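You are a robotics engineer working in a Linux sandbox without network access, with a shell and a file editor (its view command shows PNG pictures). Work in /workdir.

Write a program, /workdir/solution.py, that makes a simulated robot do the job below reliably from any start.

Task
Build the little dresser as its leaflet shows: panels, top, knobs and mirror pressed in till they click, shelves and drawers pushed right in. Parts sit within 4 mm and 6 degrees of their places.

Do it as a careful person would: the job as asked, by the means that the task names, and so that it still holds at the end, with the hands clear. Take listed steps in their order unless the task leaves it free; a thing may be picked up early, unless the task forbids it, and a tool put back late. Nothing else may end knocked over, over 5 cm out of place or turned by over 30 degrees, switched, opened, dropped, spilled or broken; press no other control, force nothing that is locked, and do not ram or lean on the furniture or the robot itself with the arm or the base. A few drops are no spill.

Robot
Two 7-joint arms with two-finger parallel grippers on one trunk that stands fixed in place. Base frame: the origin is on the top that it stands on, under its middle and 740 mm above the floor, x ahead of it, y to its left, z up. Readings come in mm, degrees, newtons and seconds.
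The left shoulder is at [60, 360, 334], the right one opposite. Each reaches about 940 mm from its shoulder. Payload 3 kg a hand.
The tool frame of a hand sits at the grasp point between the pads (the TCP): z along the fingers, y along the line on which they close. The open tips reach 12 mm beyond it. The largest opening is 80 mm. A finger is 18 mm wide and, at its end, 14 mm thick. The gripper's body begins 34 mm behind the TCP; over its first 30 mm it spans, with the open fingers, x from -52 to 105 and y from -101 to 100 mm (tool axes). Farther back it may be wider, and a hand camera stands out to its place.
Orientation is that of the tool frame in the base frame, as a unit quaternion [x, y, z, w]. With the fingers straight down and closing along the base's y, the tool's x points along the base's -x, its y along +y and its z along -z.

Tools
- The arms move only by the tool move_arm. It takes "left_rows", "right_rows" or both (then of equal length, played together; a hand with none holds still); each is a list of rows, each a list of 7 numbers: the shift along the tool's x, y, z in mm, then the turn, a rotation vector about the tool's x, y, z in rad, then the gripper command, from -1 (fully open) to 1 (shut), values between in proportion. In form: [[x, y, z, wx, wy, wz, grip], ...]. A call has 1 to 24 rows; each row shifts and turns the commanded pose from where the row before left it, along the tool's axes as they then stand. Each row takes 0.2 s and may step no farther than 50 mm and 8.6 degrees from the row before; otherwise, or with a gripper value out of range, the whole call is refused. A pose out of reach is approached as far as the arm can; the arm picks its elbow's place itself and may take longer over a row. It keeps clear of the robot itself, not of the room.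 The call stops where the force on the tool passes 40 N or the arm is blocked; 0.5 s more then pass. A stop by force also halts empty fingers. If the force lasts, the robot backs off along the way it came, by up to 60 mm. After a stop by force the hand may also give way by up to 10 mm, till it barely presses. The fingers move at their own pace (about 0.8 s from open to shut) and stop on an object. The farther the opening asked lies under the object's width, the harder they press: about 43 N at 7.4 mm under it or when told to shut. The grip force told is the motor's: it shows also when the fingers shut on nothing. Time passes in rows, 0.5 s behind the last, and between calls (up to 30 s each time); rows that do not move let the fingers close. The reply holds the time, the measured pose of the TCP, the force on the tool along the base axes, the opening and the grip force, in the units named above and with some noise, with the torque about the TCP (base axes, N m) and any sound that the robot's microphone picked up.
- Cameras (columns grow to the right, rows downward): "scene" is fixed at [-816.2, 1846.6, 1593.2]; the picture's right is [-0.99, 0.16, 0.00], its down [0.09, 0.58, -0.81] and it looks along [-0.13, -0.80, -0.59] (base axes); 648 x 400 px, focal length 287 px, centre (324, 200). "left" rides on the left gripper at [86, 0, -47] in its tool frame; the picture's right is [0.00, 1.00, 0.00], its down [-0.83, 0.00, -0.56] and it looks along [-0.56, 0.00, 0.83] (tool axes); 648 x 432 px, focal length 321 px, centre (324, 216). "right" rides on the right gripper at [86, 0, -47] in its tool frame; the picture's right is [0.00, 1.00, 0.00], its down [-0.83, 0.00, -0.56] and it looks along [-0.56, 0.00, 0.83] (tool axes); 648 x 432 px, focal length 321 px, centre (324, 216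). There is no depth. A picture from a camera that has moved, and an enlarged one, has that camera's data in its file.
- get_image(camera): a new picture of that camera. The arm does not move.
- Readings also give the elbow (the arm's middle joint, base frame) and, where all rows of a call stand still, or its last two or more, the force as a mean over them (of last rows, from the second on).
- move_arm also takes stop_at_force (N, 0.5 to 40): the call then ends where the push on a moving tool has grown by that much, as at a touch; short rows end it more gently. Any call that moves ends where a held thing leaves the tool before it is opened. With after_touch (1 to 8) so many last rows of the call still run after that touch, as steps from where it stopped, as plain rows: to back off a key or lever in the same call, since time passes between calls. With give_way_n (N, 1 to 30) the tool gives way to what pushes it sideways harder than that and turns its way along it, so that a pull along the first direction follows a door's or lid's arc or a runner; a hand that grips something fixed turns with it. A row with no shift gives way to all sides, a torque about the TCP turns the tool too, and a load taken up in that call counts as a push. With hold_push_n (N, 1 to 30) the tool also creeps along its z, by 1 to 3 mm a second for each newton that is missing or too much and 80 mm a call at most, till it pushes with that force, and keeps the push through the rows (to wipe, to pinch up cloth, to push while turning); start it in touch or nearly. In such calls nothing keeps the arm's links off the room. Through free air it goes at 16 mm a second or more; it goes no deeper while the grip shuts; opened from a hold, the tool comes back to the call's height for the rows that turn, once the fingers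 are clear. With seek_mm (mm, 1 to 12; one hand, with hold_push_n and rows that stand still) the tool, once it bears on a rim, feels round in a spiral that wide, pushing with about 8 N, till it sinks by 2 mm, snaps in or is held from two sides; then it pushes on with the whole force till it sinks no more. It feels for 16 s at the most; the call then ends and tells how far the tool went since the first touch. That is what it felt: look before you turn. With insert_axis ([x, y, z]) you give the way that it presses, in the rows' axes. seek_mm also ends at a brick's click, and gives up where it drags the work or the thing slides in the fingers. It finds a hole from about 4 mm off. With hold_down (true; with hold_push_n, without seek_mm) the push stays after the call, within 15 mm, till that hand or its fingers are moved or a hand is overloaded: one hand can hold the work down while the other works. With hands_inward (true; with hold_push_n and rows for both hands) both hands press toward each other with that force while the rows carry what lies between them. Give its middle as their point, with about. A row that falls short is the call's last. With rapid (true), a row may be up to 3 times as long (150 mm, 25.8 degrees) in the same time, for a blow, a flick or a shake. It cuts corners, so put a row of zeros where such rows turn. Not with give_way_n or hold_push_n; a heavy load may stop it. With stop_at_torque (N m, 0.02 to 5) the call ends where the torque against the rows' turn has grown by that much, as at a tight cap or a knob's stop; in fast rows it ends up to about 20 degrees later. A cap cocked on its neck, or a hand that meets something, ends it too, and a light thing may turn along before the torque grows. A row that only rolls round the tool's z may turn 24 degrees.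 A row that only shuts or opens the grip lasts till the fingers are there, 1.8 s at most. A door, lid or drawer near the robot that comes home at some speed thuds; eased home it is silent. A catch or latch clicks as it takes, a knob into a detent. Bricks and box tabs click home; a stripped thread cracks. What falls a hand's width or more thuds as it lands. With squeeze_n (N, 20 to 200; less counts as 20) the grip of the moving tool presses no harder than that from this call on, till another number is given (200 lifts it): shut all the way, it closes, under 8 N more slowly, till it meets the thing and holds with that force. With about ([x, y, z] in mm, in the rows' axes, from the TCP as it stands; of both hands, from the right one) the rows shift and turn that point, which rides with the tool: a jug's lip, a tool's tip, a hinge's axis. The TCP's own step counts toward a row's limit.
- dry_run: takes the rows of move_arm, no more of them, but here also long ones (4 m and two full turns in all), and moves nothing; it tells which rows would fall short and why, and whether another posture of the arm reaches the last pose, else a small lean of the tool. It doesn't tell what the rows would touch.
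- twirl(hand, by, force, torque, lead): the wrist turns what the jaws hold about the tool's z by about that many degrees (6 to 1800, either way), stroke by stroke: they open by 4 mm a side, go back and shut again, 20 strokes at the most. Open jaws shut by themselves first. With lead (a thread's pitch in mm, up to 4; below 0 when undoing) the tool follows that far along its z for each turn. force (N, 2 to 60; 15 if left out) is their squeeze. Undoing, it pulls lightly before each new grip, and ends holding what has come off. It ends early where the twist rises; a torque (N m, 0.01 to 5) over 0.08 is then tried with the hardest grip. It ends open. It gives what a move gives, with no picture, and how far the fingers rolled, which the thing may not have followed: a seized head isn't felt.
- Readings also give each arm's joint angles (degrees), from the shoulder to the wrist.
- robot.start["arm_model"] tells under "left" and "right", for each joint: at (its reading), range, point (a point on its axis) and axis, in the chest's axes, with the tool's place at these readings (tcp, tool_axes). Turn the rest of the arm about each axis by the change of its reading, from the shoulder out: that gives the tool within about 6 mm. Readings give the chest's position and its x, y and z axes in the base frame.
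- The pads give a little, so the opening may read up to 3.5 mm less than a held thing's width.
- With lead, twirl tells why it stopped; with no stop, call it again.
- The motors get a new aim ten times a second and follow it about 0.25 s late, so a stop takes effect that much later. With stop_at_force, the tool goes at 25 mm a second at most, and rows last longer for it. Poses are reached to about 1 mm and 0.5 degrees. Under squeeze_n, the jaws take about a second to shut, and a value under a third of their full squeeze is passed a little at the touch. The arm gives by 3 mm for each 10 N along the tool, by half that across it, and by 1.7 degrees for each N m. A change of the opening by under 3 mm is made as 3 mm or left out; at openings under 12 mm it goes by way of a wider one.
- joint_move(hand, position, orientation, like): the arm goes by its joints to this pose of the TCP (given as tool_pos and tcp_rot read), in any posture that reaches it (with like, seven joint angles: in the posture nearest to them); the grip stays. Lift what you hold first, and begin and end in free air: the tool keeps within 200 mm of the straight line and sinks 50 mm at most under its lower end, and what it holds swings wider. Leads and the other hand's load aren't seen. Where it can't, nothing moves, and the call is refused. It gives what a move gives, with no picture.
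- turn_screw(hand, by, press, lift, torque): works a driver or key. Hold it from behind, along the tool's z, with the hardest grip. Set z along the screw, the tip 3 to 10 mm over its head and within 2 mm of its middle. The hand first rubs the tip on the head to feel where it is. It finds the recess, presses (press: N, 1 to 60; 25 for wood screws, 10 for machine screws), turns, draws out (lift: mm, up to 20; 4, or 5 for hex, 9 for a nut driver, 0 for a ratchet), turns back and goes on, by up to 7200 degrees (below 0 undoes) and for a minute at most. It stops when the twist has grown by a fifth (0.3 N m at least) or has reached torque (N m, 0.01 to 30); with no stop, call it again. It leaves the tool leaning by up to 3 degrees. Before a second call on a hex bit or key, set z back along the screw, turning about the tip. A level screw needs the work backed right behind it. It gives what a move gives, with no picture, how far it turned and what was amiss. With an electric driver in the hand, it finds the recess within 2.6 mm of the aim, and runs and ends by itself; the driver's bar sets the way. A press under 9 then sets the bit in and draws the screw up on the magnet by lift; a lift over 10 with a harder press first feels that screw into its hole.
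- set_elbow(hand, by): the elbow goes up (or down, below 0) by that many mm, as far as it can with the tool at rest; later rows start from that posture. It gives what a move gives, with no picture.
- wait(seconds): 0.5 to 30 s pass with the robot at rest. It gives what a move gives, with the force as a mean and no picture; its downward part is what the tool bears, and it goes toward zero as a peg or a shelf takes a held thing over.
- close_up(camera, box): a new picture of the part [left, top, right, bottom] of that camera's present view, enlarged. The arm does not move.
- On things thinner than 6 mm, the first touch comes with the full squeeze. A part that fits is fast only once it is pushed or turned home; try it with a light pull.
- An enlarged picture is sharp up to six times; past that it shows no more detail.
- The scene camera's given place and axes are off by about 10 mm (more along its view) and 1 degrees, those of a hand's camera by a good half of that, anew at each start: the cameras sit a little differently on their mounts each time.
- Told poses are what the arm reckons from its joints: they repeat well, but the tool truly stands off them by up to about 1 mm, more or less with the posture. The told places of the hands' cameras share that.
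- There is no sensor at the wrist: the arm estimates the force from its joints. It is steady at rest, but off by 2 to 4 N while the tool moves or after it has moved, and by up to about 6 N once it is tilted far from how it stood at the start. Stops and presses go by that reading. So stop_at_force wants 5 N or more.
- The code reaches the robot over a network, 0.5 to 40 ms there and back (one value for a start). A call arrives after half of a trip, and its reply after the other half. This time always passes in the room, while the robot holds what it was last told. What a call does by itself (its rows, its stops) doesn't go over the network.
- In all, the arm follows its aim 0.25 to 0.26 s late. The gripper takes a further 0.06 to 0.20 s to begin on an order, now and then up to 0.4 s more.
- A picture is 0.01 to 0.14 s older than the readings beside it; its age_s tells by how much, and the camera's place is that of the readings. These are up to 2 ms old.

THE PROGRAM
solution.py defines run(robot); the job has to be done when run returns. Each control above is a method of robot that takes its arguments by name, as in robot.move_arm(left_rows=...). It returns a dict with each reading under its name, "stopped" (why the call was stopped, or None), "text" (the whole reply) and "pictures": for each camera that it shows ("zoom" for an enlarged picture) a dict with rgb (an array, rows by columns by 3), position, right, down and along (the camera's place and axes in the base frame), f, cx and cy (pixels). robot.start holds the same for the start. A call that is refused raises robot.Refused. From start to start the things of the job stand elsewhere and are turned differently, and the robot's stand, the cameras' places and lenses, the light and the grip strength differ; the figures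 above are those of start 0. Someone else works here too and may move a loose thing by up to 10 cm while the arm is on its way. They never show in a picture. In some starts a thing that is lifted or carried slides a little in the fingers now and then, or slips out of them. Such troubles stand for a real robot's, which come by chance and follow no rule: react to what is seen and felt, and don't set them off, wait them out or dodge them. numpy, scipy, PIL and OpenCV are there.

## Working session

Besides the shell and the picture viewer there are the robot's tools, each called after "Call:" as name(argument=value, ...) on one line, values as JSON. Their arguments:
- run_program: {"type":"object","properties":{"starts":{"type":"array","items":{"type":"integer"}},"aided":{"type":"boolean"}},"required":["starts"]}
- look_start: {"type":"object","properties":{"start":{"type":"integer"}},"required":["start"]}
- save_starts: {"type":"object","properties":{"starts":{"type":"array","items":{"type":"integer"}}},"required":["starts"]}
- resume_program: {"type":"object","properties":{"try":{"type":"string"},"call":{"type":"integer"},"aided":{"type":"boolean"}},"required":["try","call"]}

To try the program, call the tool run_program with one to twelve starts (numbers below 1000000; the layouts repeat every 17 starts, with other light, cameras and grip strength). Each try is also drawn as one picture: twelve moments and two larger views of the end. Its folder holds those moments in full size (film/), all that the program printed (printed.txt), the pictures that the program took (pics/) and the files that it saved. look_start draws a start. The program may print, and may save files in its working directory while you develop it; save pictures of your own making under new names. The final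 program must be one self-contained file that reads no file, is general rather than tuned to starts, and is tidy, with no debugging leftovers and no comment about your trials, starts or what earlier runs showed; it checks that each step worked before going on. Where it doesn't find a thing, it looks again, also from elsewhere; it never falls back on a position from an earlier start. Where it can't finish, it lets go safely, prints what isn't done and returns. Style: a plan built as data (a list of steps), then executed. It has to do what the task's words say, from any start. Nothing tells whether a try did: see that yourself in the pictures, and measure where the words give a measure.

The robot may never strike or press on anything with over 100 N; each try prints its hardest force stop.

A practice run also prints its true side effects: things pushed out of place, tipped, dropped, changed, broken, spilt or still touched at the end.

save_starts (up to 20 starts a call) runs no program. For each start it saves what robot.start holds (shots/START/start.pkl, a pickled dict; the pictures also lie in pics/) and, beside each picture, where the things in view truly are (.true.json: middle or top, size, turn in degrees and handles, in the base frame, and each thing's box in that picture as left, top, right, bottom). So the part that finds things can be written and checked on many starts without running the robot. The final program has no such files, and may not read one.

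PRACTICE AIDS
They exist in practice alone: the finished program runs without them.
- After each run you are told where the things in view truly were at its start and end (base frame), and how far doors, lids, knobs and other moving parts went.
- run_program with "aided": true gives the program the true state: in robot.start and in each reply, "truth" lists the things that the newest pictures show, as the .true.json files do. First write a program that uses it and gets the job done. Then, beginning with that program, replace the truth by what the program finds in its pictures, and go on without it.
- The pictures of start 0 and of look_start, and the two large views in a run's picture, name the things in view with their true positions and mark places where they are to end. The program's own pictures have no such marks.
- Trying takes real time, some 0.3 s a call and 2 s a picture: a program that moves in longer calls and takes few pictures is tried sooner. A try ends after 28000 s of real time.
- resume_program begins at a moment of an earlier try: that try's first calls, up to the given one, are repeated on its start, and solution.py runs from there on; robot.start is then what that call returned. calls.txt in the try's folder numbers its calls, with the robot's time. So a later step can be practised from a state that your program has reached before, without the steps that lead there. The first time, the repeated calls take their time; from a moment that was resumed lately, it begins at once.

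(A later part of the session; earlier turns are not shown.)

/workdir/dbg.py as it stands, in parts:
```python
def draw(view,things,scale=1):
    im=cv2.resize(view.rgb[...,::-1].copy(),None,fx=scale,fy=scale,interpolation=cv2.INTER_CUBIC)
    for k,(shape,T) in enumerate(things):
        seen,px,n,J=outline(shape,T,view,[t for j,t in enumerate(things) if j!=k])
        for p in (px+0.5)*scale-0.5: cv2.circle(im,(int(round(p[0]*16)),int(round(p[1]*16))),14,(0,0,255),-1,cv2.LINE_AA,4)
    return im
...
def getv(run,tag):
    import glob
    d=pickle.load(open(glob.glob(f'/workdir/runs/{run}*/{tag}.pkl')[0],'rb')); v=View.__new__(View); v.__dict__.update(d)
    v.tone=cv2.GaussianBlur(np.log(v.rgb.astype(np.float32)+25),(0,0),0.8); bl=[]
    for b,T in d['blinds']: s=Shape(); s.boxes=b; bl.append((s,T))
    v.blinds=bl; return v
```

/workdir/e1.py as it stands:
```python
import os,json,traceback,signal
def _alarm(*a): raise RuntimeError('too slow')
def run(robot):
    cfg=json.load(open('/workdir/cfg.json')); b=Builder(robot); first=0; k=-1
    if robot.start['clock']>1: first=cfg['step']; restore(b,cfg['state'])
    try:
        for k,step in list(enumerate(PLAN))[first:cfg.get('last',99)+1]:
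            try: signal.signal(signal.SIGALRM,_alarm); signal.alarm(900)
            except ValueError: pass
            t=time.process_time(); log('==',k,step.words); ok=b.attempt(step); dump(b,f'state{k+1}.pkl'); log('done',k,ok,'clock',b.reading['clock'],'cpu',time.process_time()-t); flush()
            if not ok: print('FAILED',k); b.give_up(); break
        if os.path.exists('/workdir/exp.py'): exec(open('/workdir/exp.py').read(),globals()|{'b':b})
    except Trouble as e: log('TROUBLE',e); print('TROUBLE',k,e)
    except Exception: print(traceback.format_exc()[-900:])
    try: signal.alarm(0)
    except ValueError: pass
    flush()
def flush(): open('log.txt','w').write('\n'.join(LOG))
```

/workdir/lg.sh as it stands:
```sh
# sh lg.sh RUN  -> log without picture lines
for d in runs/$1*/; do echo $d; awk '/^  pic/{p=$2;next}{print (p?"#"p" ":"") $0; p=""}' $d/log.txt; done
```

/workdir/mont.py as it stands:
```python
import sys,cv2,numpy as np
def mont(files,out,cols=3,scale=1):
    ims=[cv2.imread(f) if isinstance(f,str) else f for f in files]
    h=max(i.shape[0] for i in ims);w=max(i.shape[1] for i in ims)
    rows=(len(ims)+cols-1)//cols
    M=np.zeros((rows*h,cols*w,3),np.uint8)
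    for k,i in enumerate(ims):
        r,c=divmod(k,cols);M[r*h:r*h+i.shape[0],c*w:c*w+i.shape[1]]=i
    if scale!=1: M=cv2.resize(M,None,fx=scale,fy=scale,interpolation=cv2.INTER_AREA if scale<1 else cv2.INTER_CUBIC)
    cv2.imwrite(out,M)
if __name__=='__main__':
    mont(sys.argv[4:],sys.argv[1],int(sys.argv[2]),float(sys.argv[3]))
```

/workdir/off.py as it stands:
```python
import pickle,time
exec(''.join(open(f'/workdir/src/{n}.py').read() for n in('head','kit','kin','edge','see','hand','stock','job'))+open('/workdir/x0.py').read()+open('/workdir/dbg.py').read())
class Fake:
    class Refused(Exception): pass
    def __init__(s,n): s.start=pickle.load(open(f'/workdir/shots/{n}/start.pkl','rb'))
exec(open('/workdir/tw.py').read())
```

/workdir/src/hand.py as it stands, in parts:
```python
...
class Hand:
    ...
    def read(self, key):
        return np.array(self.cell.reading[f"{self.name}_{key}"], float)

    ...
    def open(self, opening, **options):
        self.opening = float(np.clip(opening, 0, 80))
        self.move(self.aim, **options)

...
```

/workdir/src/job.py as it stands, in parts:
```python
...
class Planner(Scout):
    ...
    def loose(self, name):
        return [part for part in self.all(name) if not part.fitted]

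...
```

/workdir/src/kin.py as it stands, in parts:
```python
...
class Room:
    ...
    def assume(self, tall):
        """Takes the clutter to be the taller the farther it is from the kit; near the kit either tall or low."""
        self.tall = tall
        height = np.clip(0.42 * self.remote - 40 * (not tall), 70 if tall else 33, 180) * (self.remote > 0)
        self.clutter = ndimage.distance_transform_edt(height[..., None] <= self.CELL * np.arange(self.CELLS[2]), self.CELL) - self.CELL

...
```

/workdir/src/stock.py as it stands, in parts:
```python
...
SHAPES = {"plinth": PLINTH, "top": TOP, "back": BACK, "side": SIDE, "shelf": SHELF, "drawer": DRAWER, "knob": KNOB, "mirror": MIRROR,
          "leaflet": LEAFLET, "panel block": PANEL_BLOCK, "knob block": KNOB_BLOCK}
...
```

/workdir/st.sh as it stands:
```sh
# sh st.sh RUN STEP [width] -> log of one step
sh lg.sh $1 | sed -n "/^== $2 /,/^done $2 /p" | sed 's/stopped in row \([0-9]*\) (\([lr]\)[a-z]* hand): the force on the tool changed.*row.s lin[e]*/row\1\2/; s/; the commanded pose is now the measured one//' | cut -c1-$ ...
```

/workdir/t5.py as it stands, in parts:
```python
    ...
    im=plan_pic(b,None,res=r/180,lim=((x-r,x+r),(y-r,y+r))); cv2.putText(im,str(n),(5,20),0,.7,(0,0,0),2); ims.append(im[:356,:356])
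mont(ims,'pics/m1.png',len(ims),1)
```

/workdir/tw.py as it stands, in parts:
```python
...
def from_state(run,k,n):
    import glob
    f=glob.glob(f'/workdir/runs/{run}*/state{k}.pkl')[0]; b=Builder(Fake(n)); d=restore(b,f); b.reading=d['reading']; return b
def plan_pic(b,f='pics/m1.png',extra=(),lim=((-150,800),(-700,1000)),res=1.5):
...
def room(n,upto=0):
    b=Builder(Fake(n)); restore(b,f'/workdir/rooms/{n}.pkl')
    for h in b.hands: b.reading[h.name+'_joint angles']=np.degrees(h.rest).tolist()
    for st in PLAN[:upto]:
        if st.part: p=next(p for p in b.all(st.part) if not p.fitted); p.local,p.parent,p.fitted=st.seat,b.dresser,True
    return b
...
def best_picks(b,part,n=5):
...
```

```bash
cd /workdir && sh st.sh 038_start18 10 | sed -n '9,18p'; echo; sh st.sh 038_start24 10 | head -30; cat > ov.py <<'E'
# python3 ov.py cols scale RUN:N[:raw]...  -> overlay of the model as it was before each picture's fit
exec(open('off.py').read())
import sys
from mont import mont
ims=[]
for a in sys.argv[3:]:
    run,n,*names=a.split(':'); v=getv(run.replace('_','_start'),f'v{int(n):03d}')
    things=[(SHAPES[m],T) for m,T in v.model if m!='leaflet' and m in SHAPES]
    ims.append(v.rgb[...,::-1].copy() if names==['raw'] else draw(v,things))
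mont(ims,'pics/m1.png',int(sys.argv[1]),float(sys.argv[2]))
E
python3 ov.py 3 0.66 038_22:65 038_22:66 038_27:68 038_27:69 038_28:65 038_18:92
```

```text
#92 measure drawer 0.78 [-0.3 -0.9 0.4 0.0 0.0 0.4]
  STOP 866.90 row4r 10 [19.4 13.8 8.2 152.2 3.3 28.8 -170.7] [375.8 -183.8 47.2 175.3 23.5 -23.2] [-2.5 -1.0 2.5]
TROUBLE the right hand did not get where it should
carry drawer right 8.60 [-50.0 28.0 -44.0 100.8 100.8 -41.8] [349.2 -124.0 88.9 0.0 0.0 150.0]
#93 measure drawer 0.05 [-0.9 0.4 0.0 0.0 -0.0 -0.1]
measure drawer 0.09 [-19.6 -14.6 -0.0 -0.0 -0.0 0.1]
TROUBLE the drawer is not where it was
#95 again drawer 0.74 [437.0 -124.2 37.0 -75.8 58.0 -58.0]
carry drawer left 9.07 [50.0 27.0 -44.4 80.2 -80.2 61.5] [240.0 118.5 88.9 0.0 0.0 180.0]
#96 measure drawer 0.83 [-0.0 -0.2 -0.2 -0.0 0.0 0.1]

== 10 push drawer 2 in
carry drawer left 5.76 [50.0 28.0 -34.0 100.8 100.8 -41.8] [261.5 -140.0 88.9 -0.0 -0.0 -90.0]
#75 measure drawer 0.79 [0.1 0.1 -0.0 0.0 -0.0 -0.0]
  STOP 621.70 row6l 10 [79.1 35.5 -0.9 117.7 129.9 22.8 29.8] [184.2 -225.0 36.9 87.6 -110.5 36.1] [-1.4 0.7 6.2]
TROUBLE the left hand did not get where it should
carry drawer left 5.68 [50.0 28.0 -44.0 100.8 100.8 -41.8] [261.5 -140.0 88.9 -0.0 -0.0 -90.0]
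#76 measure drawer 0.11 [-1.1 4.2 -0.0 -0.0 0.0 4.2]
measure drawer 0.18 [-3.4 10.3 0.0 0.0 -0.0 4.1]
TROUBLE the drawer is not where it was
#78 again drawer 0.76 [249.5 -116.2 37.0 -89.8 7.4 -7.4]
carry drawer left 7.52 [-50.0 27.0 -44.4 69.3 69.3 -69.3] [444.4 -120.0 0.0 69.3 69.3 69.3]
#79 measure drawer 0.75 [0.1 0.7 0.2 0.0 0.0 0.1]
grip drawer left 2.50 [-0.2 -0.2 0.4 0.0 0.0 0.3]
#80 in hand drawer 0.71 [0.4 -0.1 -0.1 0.1 0.2 -0.1]
set down [0.1 0.2 0.7 0.2 -0.1 -0.1]
#81 measure drawer 0.79 [0.1 0.5 0.1 0.0 0.1 -0.2]
carry drawer left 9.12 [-50.0 27.0 -26.4 80.2 -80.2 61.5] [478.5 -120.0 88.9 0.0 0.0 90.0]
#82 measure drawer 0.79 [-0.1 -0.2 0.1 0.0 0.0 0.0]
grip drawer left 2.50 [0.4 -0.0 -0.1 -0.1 0.0 -0.1]
  STOP 709.10 stopped in row 1 (left hand): the held thing left the tool 12 [78.5 41.9 -13.4 109.1 -97.4 58.9 -28.7] [451.8 -170.7 99.0 -142.7 -0.4 -109.6] [2.1 2.7 4.7]
TROUBLE the left hand did not get where it should
LOST drawer 0.00 ['heard: snap', 'heard: snap']
TROUBLE the drawer is not where it was
#84 again drawer 0.78 [489.1 -128.6 37.0 -68.0 71.3 -71.3]
TROUBLE no grip gets the drawer to its place
TROUBLE no grip gets the drawer to its place
done 10 False clock 726.60 cpu 27.79
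```

View /workdir/pics/m1.png

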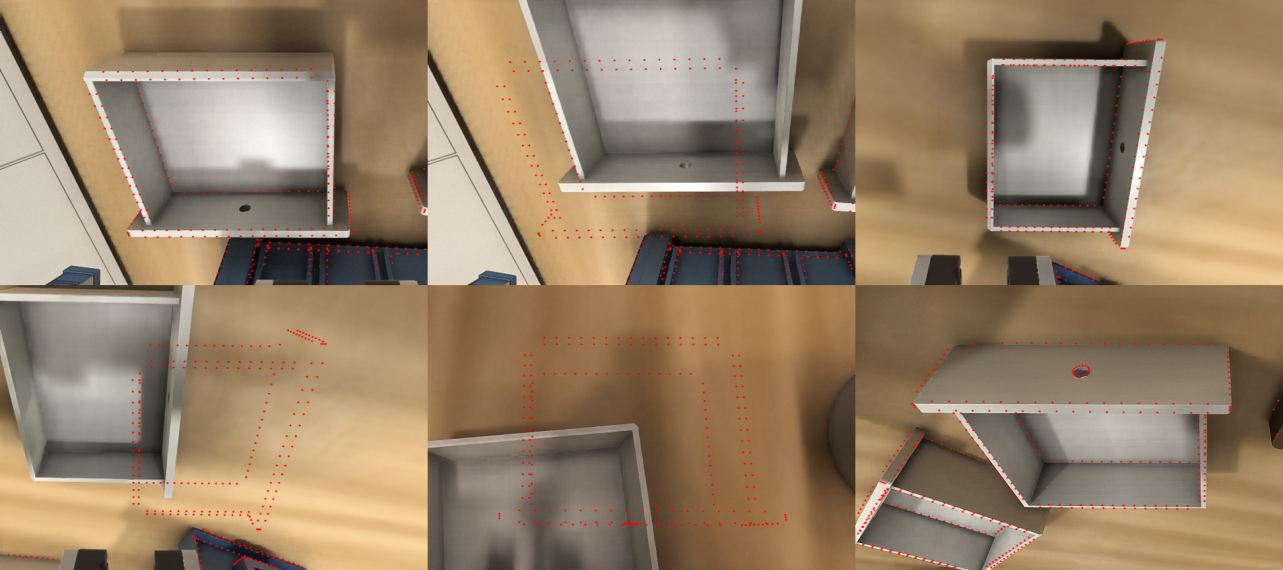

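```bash
cd /workdir && sed -n '/^def from_state/,/^def /p;/^def best_picks/,/^def /p;/^def plan_pic/,/^def /p' dbg.py tw.py | head -60; cat > t5.py <<'E'
# python3 t5.py RUN_START:state:part ...
exec(open('off.py').read())
from mont import mont
import sys
ims=[]
for a in sys.argv[1:]:
    run,k,name=a.split(':'); n=int(run.split('_')[1]); b=from_state(run.replace('_','_start'),int(k),n%17); b.room.assume(False); print(a)
    for p in b.loose(name): o=best_picks(b,p,5)
    im=plan_pic(b,None,res=2,lim=((0,700),(-420,420))); cv2.putText(im,str(n),(5,20),0,.7,(0,0,0),2); ims.append(im)
mont(ims,'pics/m1.png',3,1)
E
python3 t5.py 038_18:12:drawer 038_22:12:drawer 038_24:11:drawer 038_27:12:drawer 038_28:12:drawer
```

```text
def from_state(run,k,n):
    import glob
    f=glob.glob(f'/workdir/runs/{run}*/state{k}.pkl')[0]; b=Builder(Fake(n)); d=restore(b,f); b.reading=d['reading']; return b
def plan_pic(b,f='pics/m1.png',extra=(),lim=((-150,800),(-700,1000)),res=1.5):
def plan_pic(b,f='pics/m1.png',extra=(),lim=((-150,800),(-700,1000)),res=1.5):
    W,H=int((lim[1][1]-lim[1][0])/res),int((lim[0][1]-lim[0][0])/res); im=np.full((H,W,3),235,np.uint8)
    px=lambda p:np.c_[(lim[1][1]-p[:,1])/res,(lim[0][1]-p[:,0])/res].astype(np.int32)
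    for z,col in((2,(190,190,190)),(9,(150,150,150))):
        for i,j in np.argwhere(b.room.clutter[:,:,z]<=0): cv2.circle(im,tuple(map(int,px(np.array([[Room.CORNER[0]+5*i,Room.CORNER[1]+5*j]]))[0])),2,col,-1)
    for s,T,col in [(t.shape,t.T,(0,0,200) if t.root is b.dresser else (120,60,0)) for t in b.room.things]+[(s,T,(0,160,0)) for s,T in extra]:
        for box in s.boxes: cv2.polylines(im,[cv2.convexHull(px(apply(T,list(itertools.product(*box.T)))))],True,col,1)
    for h in b.hands:
        for r in (100,400,650): cv2.circle(im,tuple(map(int,px(h.arm.points[:1])[0])),int(r/res),(0,200,200),1)
    if f: cv2.imwrite(f,im)
    return im
def room(n,upto=0):
def best_picks(b,part,n=5):
    out=[]
    for g in b.grips_of(part):
        way=b.pick_way(part,g,b.lift(part))
        if way[0][2,2]>-0.2: continue
        h=b.hands[0]; s=min(h.fits(way[:2],g.opening,[part.root]),h.fits(way[1:],g.opening,[part.root],skip=[part])); out.append((s,g,way))
    out.sort(key=lambda x:-x[0])
    print(part.name,part.T[:3,3],sum(s>0 for s,_,_ in out),'fit;',' '.join(f"{np.degrees(np.arccos(-w[0][2,2])):.0f}:{s:.1f}"+(''.join(h.name[0].upper() for h in b.hands if h.postures(w,b.load(part,g))) if s>0 else '') for s,g,w in out[:n])); return out
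038_18:12:drawer
drawer [ 436.99 -124.18   37.  ] 0 fit; 
038_22:12:drawer
drawer [404.87  14.51  37.  ] 0 fit; 
038_24:11:drawer
drawer [ 489.07 -128.59   37.  ] 0 fit; 
drawer [ 249.47 -116.17   37.  ] 0 fit; 
038_27:12:drawer
drawer [171.82 -31.52  37.  ] 0 fit; 
038_28:12:drawer
drawer [204.59 102.15  37.  ] 0 fit; 
```

View /workdir/pics/m1.png

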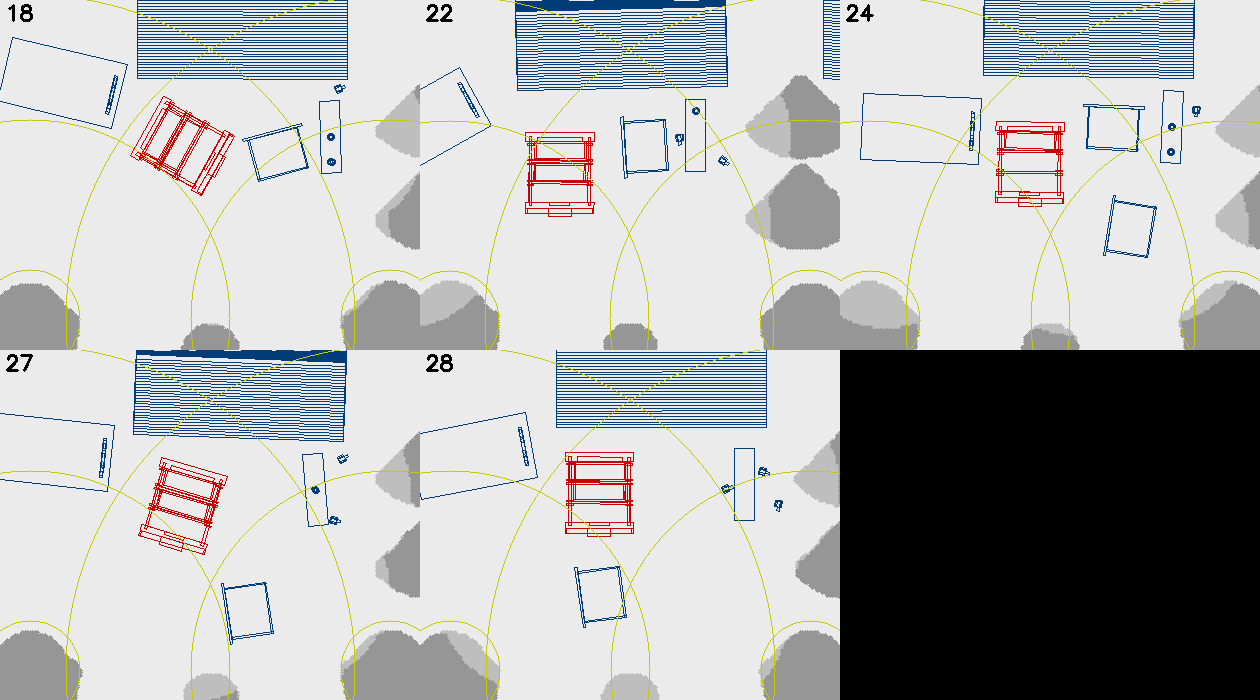

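```bash
cd /workdir && sh st.sh 038_start18 1 150 | grep -v "in hand\|^measure" | head -32; echo; sh st.sh 038_start30 17 150 | head -42; grep -h "passed its limit" runs/038_start30/log.txt | cut -c1-60
```

```text
== 1 press the back panel in
carry back left 3.79 [0.0 0.0 104.0 0.0 180.0 0.0] False
#27 measure panel block 0.81 [1.8 0.1 -0.3 0.0 0.1 0.0]
adjust back 0.77 [0.1 0.0 -0.0 0.0 0.1 0.0]
grip back left 4.50 [0.3 -0.1 0.2 0.2 -0.2 0.0]
#28 measure plinth 0.85 [0.8 0.9 -0.3 0.0 0.1 -0.0]
  STOP 158.90 row5l 8 [32.7 8.7 5.7 142.3 -0.5 30.0 10.9] [428.4 65.3 130.0 -43.1 -173.6 0.2] [-1.1 1.3 2.1]
entered False 8.72 [-1.1 1.3 2.1]
  STOP 164.60 row5l 8 [32.5 8.7 5.8 142.3 -1.3 30.1 10.9] [429.0 66.1 129.8 -43.9 -173.5 -0.4] [1.0 -1.2 1.7]
entered False 8.70 [1.0 -1.2 1.7]
  TEXT 181.80 ['the left tool went since the first touch: [-2.3, 1.1, -2.7]']
seek 5.91 None
  STOP 182.90 row1l 8 [32.0 8.7 6.3 143.0 -1.5 29.4 10.6] [426.3 67.4 127.0 -44.8 -173.3 -0.4] [0.8 -0.3 1.1]
  press 11.70 10.60 []
  press 11.40 15.00 []
  press 11.40 17.60 []
  press 11.40 23.30 []
  press 11.40 24.40 []
  press 11.40 26.80 []
  press 11.20 31.50 []
  press 11.20 34.20 []
  STOP 190.60 stopped in row 1 (left hand): the force on the tool passed its limit at 41 N (); the commanded None [32.0 8.9 6.4 142.8 -1.7 29.2 10.8] 
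  press 11.30 3.40 []
  press 11.20 6.40 []
  press 11.20 9.40 []
  press 11.20 11.80 []
  press 10.90 16.00 []
  press 10.90 18.10 []
  press 10.90 24.10 []
  press 10.90 26.50 []
  press 10.80 31.90 []
  press 11.30 33.80 []

== 17 press the mirror in
carry mirror right 6.47 [0.0 0.0 62.0 173.9 0.0 46.6] False
#116 measure panel block 0.80 [-0.1 -0.3 0.1 0.0 -0.0 -0.0]
adjust mirror 0.84 [-0.0 0.0 -0.0 0.1 -0.0 -0.0]
grip mirror right 5.60 [-0.2 0.2 0.8 0.1 -0.2 0.1]
#117 measure plinth 0.86 [-5.3 0.4 0.2 0.0 -0.0 -0.1]
#118 in hand mirror 0.86 [0.0 0.1 -0.2 -0.0 -0.0 0.1]
#119 in hand mirror 0.85 [-9.7 0.7 2.4 0.1 -0.7 0.4]
TROUBLE the mirror has slid in the fingers
#120 in hand mirror 0.88 [-0.6 0.1 0.1 0.1 -0.1 -0.0]
carry mirror right 3.37 [7.9 0.9 68.5 173.3 0.6 47.5] False
#121 measure plinth 0.83 [-0.6 -0.2 -0.4 0.0 0.0 0.1]
#122 in hand mirror 0.84 [-0.9 -0.1 3.2 0.0 0.3 0.0]
#123 in hand mirror 0.88 [-0.3 -0.0 0.2 -0.0 -0.0 0.1]
measure plinth 0.82 [0.1 0.0 -0.1 0.0 0.0 0.0]
entered True 5.86 [-2.0 0.5 -0.3]
  press 7.76 -1.00 []
  press 6.96 0.50 []
  press 6.96 5.70 []
  press 6.96 9.40 []
  press 6.96 14.90 []
  press 6.96 18.00 []
  press 6.86 23.90 []
  press 6.76 26.80 []
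  press 6.66 32.40 []
  press 6.66 35.50 []
  STOP 1125.30 stopped in row 1 (right hand): the force on the tool passed its limit at 43 N (); the commande None [-53.6 -17.2 102.7 132.3 68.2 37.6 
  press 6.66 1.90 []
  press 6.66 6.20 []
  press 6.56 9.50 []
  press 6.46 14.90 []
  press 6.36 17.70 []
  press 6.46 23.90 []
  press 6.46 27.10 []
  press 6.36 32.80 []
  press 6.26 35.80 []
  STOP 1132.20 stopped in row 1 (right hand): the force on the tool passed its limit at 41 N (); the commande None [-54.4 -17.1 103.1 132.1 69.0 38.1 
  press 7.36 4.80 []
  press 7.26 8.30 []
  press 7.16 14.10 []
  press 7.16 16.90 []
  press 7.06 22.80 []
  STOP 1125.30 stopped in row 1 (right hand): the force on t
  STOP 1132.20 stopped in row 1 (right hand): the force on t
```

```bash
cd /workdir && sh st.sh 038_start29 12 140 | head -12; sh st.sh 038_start29 13 140| head -32; sh st.sh 038_start21 13 140 | head -12;  sh st.sh 038_start21 14 140 | head -22
```

```text
== 12 press knob 1 in
carry knob right 9.00 [0.0 9.0 4.0 83.7 83.7 -58.6] [462.0 -56.5 8.0 87.8 -23.5 -23.5]
#86 measure knob 0.76 [-0.1 -0.1 -0.1 0.0 -0.0 -0.3]
grip knob right 0.00 [0.1 0.1 0.6 0.3 -0.2 0.2]
TROUBLE the knob is not between the fingers
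carry knob right 9.76 [-0.0 9.0 9.0 83.7 83.7 -58.6] [462.0 -56.5 8.0 87.8 -23.5 -23.5]
#87 measure knob 0.04 [-0.1 -0.7 -0.0 -0.0 0.0 1.2]
measure knob 0.07 [3.8 7.1 0.0 -0.0 0.0 17.9]
TROUBLE the knob is not where it was
#89 knob? [325.8 -274.4 8.0] 0 0.74 [0.0 1.0 0.0]
carry knob left 9.26 [0.0 6.5 4.0 90.0 0.0 0.0] [362.8 -77.2 8.0 84.9 -35.2 -35.2]
#90 measure knob 0.69 [0.3 -0.1 -0.1 -0.0 0.0 0.0]
== 13 press knob 2 in
carry knob left 11.31 [4.3 6.5 6.5 87.8 -23.5 23.5] [461.0 -56.1 8.0 89.4 -11.8 -11.8]
#99 measure knob 0.65 [0.0 0.3 0.1 -0.0 0.0 0.2]
grip knob left 17.70 [0.1 0.0 0.5 0.2 0.3 0.3]
#101 in hand knob 0.58 [-12.3 -0.2 4.7 0.1 6.4 -0.0]
TROUBLE the knob has slid in the fingers
#103 in hand knob 0.63 [1.3 -0.2 3.2 0.1 -9.6 0.1]
carry knob left 3.11 [13.9 12.5 12.5 86.7 -20.8 26.0] [362.8 -77.2 8.0 84.9 -35.2 -35.2]
#105 in hand knob 0.57 [-1.1 -0.2 2.8 0.1 -11.7 0.1]
TROUBLE the knob has slid in the fingers
#107 in hand knob 0.54 [14.8 0.0 -1.6 0.0 -11.1 0.0]
carry knob right 12.22 [0.0 9.0 4.0 62.4 113.4 -98.0] [483.9 -121.0 8.0 61.5 -80.2 -80.2]
#108 measure knob 0.81 [-0.0 -0.2 -0.1 0.0 0.0 -0.4]
grip knob right 14.60 [0.3 -0.1 -0.3 0.3 0.4 0.3]
#110 in hand knob 0.58 [-17.3 -0.0 8.4 -0.0 41.1 -0.0]
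TROUBLE the knob has slid in the fingers
#112 in hand knob 0.60 [-1.6 0.3 6.2 -0.0 -30.3 -0.1]
#114 in hand knob 0.59 [-1.3 -0.1 0.9 0.0 -0.4 0.0]
carry knob right 3.97 [-14.7 11.5 -10.9 22.0 87.0 -101.0] [416.5 -98.0 8.0 80.9 46.7 46.7]
#116 in hand knob 0.63 [2.5 0.1 -4.3 -0.1 6.1 0.0]
TROUBLE the knob has slid in the fingers
#118 in hand knob 0.56 [2.5 -0.3 -0.9 0.2 -2.5 0.1]
#120 in hand knob 0.58 [0.1 0.0 -0.3 -0.0 0.7 0.0]
carry knob right 4.17 [-11.7 8.6 -7.7 15.7 82.1 -100.6] [363.9 -121.0 8.0 61.5 -80.2 -80.2]
#122 in hand knob 0.56 [-4.4 -0.1 -1.6 -0.0 13.0 0.0]
TROUBLE the knob has slid in the fingers
#123 in hand knob 0.61 [-0.0 0.0 -0.0 0.1 -0.1 -0.0]
#125 in hand knob 0.60 [-19.7 -0.1 9.8 0.0 1.2 0.0]
TROUBLE no grip gets the knob to its place
#127 in hand knob 0.65 [-0.6 -0.1 3.8 0.0 -18.8 0.0]
#129 in hand knob 0.60 [0.8 -0.1 4.0 0.0 -5.5 0.1]
TROUBLE no grip gets the knob to its place
== 13 press knob 2 in
carry knob right 12.40 [0.0 6.5 4.0 61.5 -80.2 80.2] [322.0 116.5 8.0 29.6 -110.4 -110.4]
#160 measure knob 0.91 [0.5 -1.4 0.1 -0.0 0.0 -0.1]
grip knob right 0.00 [-0.5 -0.5 0.7 0.2 -0.1 -0.3]
TROUBLE the knob is not between the fingers
carry knob right 9.52 [0.0 9.0 4.0 54.3 -54.3 77.6] [300.0 156.0 8.0 0.0 127.3 127.3]
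#161 measure knob 0.01 [-0.1 -0.1 -0.0 0.0 -0.0 1.6]
measure knob 0.01 [5.4 6.4 0.0 -0.0 0.0 -41.6]
TROUBLE the knob is not where it was
#163 knob? [393.8 111.9 8.0] 0 0.74 [0.0 1.0 0.0]
carry knob right 11.72 [-0.0 9.0 9.0 83.7 -83.7 58.6] [380.0 96.0 8.0 0.0 127.3 127.3]
#164 measure knob 0.81 [0.4 -1.1 0.3 0.0 0.0 -0.4]
== 14 press knob 3 in
carry knob right 12.65 [0.0 6.5 4.0 84.9 -35.2 35.2] [317.2 117.2 8.0 41.8 100.8 100.8]
#173 measure knob 0.76 [0.3 -2.0 -0.1 -0.0 0.0 -0.2]
grip knob right 14.80 [-0.8 -0.2 0.0 0.3 0.4 -0.2]
#175 in hand knob 0.67 [-4.0 -0.0 1.8 -0.0 70.5 -0.0]
TROUBLE the knob has slid in the fingers
#177 in hand knob 0.68 [-0.4 -0.0 0.3 -0.0 0.4 -0.0]
TROUBLE no grip gets the knob to its place
#179 in hand knob 0.58 [0.2 -0.0 -0.2 0.0 -0.5 -0.0]
TROUBLE no grip gets the knob to its place
done 14 False clock 1231.90 cpu 6.09
```

```bash
cd /workdir && wc -l src/*.py x0.py e1.py off.py && cat src/head.py src/kit.py
```

```text
   147 src/edge.py
   294 src/hand.py
    84 src/head.py
   614 src/job.py
   193 src/kin.py
   136 src/kit.py
    10 src/main.py
    99 src/see.py
   255 src/stock.py
    48 x0.py
    18 e1.py
     6 off.py
  1904 total
import itertools
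from collections import namedtuple
from contextlib import contextmanager, suppress

import cv2
import numpy as np
from scipy import ndimage
from scipy.optimize import least_squares
from scipy.sparse.csgraph import dijkstra
from scipy.spatial.transform import Rotation as Rot


# ---------------------------------------------------------------- geometry

def unit(v):
    v = np.asarray(v, float)
    return v / np.linalg.norm(v, axis=-1, keepdims=True)


def pose(p=(0, 0, 0), R=np.eye(3)):
    T = np.eye(4)
    T[:3, :3], T[:3, 3] = R, p
    return T


def shift(x=0.0, y=0.0, z=0.0):
    return pose((x, y, z))


def turn(axis, degrees):
    return pose(R=Rot.from_euler(axis, degrees, degrees=True).as_matrix())


def twist(v):
    """The pose of a shift (mm) and a rotation vector (degrees)."""
    return pose(v[:3], Rot.from_rotvec(v[3:6], degrees=True).as_matrix())


def untwist(T):
    return np.r_[T[:3, 3], Rot.from_matrix(T[:3, :3]).as_rotvec(degrees=True)]


def apply(T, points):
    return np.asarray(points, float) @ T[:3, :3].T + T[:3, 3]


inv = np.linalg.inv
HERE, DOWN = np.eye(4), turn("y", 180)


def level(T):
    """The place on the table under a frame, headed like its x axis."""
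    return shift(*T[:2, 3]) @ turn("z", np.degrees(np.arctan2(T[1, 0], T[0, 0])))


def apart(A, B):
    return np.linalg.norm((A - B)[:3, 3])


def between(A, B, step=30.0, angle=8.0):
    """The poses after A up to B, in even steps of at most step mm and angle degrees."""
    spin = Rot.from_matrix(A[:3, :3].T @ B[:3, :3]).as_rotvec()
    d = B[:3, 3] - A[:3, 3]
    n = int(max(1, np.ceil(np.linalg.norm(d) / step), np.ceil(np.degrees(np.linalg.norm(spin)) / angle)))
    return [pose(A[:3, 3] + d * k / n, A[:3, :3] @ Rot.from_rotvec(spin * k / n).as_matrix()) for k in range(1, n + 1)]


def trace(poses, step=30.0, angle=8.0):
    """A polyline of poses, filled in."""
    return [poses[0]] + [T for A, B in zip(poses, poses[1:]) for T in between(A, B, step, angle)]


def carried(Ts, points):
    """The points as they lie in each of the frames Ts."""
    Ts = np.asarray(Ts)
    return points @ Ts[:, :3, :3].transpose(0, 2, 1) + Ts[:, None, :3, 3]


class Trouble(Exception):
    """Something did not go as planned."""


class Cramped(Trouble):
    """There is no room for what has to be done."""


# ---------------------------------------------------------------- the parts
# Each part goes into its seat along its own -z. The dresser's frame is the plinth's: y to the back, z up.

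class Shape:
    """A part as boxes (for hiding and for clearance) and as points on its visible edges.

    A round part is turned about its z; its edges are those seen from the side of its x."""

    def __init__(self, round=False):
        self.round = round
        self.boxes, self.points, self.tangents = np.empty((0, 2, 3)), np.empty((0, 3)), np.empty((0, 3))

    def solid(self, x, y, z):
        self.boxes = np.vstack([self.boxes, [np.sort([x, y, z]).T]])
        return self

    def line(self, a, b, trim=0.5):
        a, b = np.array(a, float), np.array(b, float)
        length = np.linalg.norm(b - a)
        n = int(np.clip(1.6 * np.sqrt(length), 2, 30))
        along = np.linspace(trim, length - trim, n + 2)[1:-1, None]
        self.points = np.vstack([self.points, a + along * unit(b - a)])
        self.tangents = np.vstack([self.tangents, np.tile(unit(b - a), (n, 1))])
        return self

    def lines(self, x, y, z, trim=0.5):
        """Parallel edges: one of x, y, z is a tuple (their span), the others are numbers or lists of numbers."""
        choices = [[v] if isinstance(v, tuple) else [(c, c) for c in np.atleast_1d(v)] for v in (x, y, z)]
        for spans in itertools.product(*choices):
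            self.line(*np.transpose(spans), trim)
        return self

    def frame(self, x, y, z, trim=0.5):
        """The sides of rectangles: two of x, y, z are tuples."""
        for k in [k for k, v in enumerate((x, y, z)) if isinstance(v, tuple)]:
            self.lines(*[list(v) if i == k else v for i, v in enumerate((x, y, z))], trim)
        return self

    def ring(self, centre, u, v, n=24):
        a = np.linspace(0, 2 * np.pi, n, endpoint=False)[:, None]
        self.points = np.vstack([self.points, centre + np.cos(a) * u + np.sin(a) * v])
        self.tangents = np.vstack([self.tangents, unit(np.cos(a) * v - np.sin(a) * u)])
        return self

    def add(self, other, T):
        """Joins another shape, placed at T with its axes parallel to these."""
        self.boxes = np.vstack([self.boxes, np.sort(apply(T, other.boxes), 1)])
        if other.round == self.round:
            self.points = np.vstack([self.points, apply(T, other.points)])
            self.tangents = np.vstack([self.tangents, other.tangents @ T[:3, :3].T])
        return self

    def skin(self, spacing):
        """Points on the faces of the boxes."""
        out = []
        for lo, hi in self.boxes:
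            grid = np.array(list(itertools.product(*[np.linspace(a, b, 1 + int(np.ceil((b - a) / spacing))) for a, b in zip(lo, hi)])))
            out.append(grid[(np.isclose(grid, lo) | np.isclose(grid, hi)).any(1)])
        return np.vstack(out)


def span(half):
    return -half, half


def panel(half, foot, head):
    s = Shape().solid(span(half), span(2.5), (0, 122)).solid(span(foot), span(2.5), (-9, 0)).solid(span(head), span(2.5), (122, 128))
    s.lines([-half, half], [-2.5, 2.5], (0, 122)).lines([-half, half], span(2.5), [0, 122])
    s.lines((-half, -head), [-2.5, 2.5], 122).lines((head, half), [-2.5, 2.5], 122).lines([-head, head], span(2.5), 122)
    return s.lines([-head, head], [-2.5, 2.5], (122, 127.5)).frame(span(head - 1.2), span(1.3), 130, 0.2)


def side_panel():
    s = panel(44, 35, 16)
    for low, high, edge in ((4, 7, 7), (35.5, 38.5, 35.5), (43.3, 46.3, 46.3), (77.5, 80.5, 77.5), (85.3, 88.3, 88.3)):
        s.solid(span(44), span(6.5), (low, high)).lines(span(44), [-6.5, 6.5], edge)
        s.lines([-44, 44], (2.5, 6.5), edge).lines([-44, 44], (-6.5, -2.5), edge)
    return s


def drawer():
    s = Shape().solid(span(61), (0, 37), (-5, 0)).solid(span(51.5), (0, 3), (-88.9, -5)).solid(span(51.5), (0, 33), (-88.9, -85.5))
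    s.solid((48.5, 51.5), (0, 33), (-88.9, -5)).solid((-51.5, -48.5), (0, 33), (-88.9, -5))
    s.frame(span(61), (0, 37), [-5, 0], 2).lines([-61, 61], 37, (-5, 0)).lines([-51.5, 51.5], 0, (-85.5, -5))
    s.lines([-51.5, -48.5, 48.5, 51.5], 33, (-85.5, -5)).lines(span(48.5), 33, [-85.5, -88.9]).frame(span(48.5), 3, (-85.5, -5))
    return s.ring((0, 18.5, 0), (3.3, 0, 0), (0, 3.3, 0), 16)


def top():
    s = Shape().solid(span(68), span(54), (0, 12)).solid(span(23), (14, 34), (12, 28))
    for sign in (-1, 1):
        s.solid((65 * sign, 68 * sign), span(54), (12, 22)).solid(span(68), (51 * sign, 54 * sign), (12, 22))
    s.frame(span(68), span(54), [0, 22], 6).frame(span(65), span(51), [12, 22], 4).lines([-23, 23], [14, 34], (12, 28))
    return s.frame(span(23), (14, 34), [12, 28]).frame(span(15.3), (21.2, 26.8), 28)


def mirror():
    s = Shape().solid(span(15), span(2.5), (-12, 0)).solid(span(20), span(3), (0, 10)).lines(span(20), [-3, 3], 0).lines([-20, 20], span(3), 0)
    for a in np.radians([12, 28, 45, 62, 78]):
        s.solid(span(39.5 * np.cos(a)), span(3), (47.5 - 39.5 * np.sin(a), 47.5 + 39.5 * np.sin(a)))
    for y, radius in itertools.product((-3, 3), (36, 39.6)):
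        s.ring((0, y, 47.5), (radius, 0, 0), (0, 0, radius), 40)
    return s


def knob():
    s = Shape(round=True).solid(span(2.6), span(2.6), (-7.7, 0)).solid(span(5.3), span(5.3), (0, 13.5))
    s.solid(span(7.2), span(3), (0.3, 12)).solid(span(3), span(7.2), (0.3, 12))
    for radius, z, n in ((7.5, 0, 24), (6.45, 13.5, 24), (1.9, -8, 12)):
        s.ring((0, 0, z), (radius, 0, 0), (0, radius, 0), n)
    for _ in range(3):
        s.lines(0, [-7.9, 7.9], (1, 11.5), 0).lines(0, [-2.9, 2.9], (-5, 0), 0)
    return s


def leaflet():
    """A board that leans back along y, on a stand."""
    s = Shape()
    for k in range(28):
        s.solid(span(210), (5.57 * k - 100, 97 - 1.4 * k), (9.5 * k, 9.5 * k + 9.5))
    return s


PLINTH = Shape().solid(span(68), span(54), (0, 18)).frame(span(68), span(54), [0, 18], 6).frame(span(45.3), (41.2, 46.8), 18)
PLINTH.frame((56.2, 61.8), (-38.3, 32.3), 18).frame((-61.8, -56.2), (-38.3, 32.3), 18)
BACK, SIDE, TOP, DRAWER, MIRROR, LEAFLET = panel(61.5, 45, 20), side_panel(), top(), drawer(), mirror(), leaflet()
SHELF = Shape().solid(span(56), span(2), (0, 88)).frame(span(56), [-2, 2], (0, 88), 3)
SHELF.lines([-56, 56], span(2), [3, 85]).lines([-53, 53], span(2), 88)
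KNOB = knob()
LEAFLET_FACE = Shape().solid(span(1), span(1), span(1)).lines(span(210), -97, 5.5).lines(span(210), 55.4, 265.5)
LEAFLET_FACE.line((-210, -97, 5.5), (-210, 55.4, 265.5)).line((210, -97, 5.5), (210, 55.4, 265.5))
FINGER = Shape().solid(span(9.6), (-0.3, 15), (-12, 12.5)).solid(span(11.5), (-0.3, 27), (-40, -9))
PANEL_BLOCK = Shape().solid(span(66), span(118), (0, 19)).frame(span(66), span(118), [0, 19], 6)
KNOB_BLOCK = Shape().solid(span(20), span(72), (0, 17)).frame(span(20), span(72), [0, 17], 5)
```

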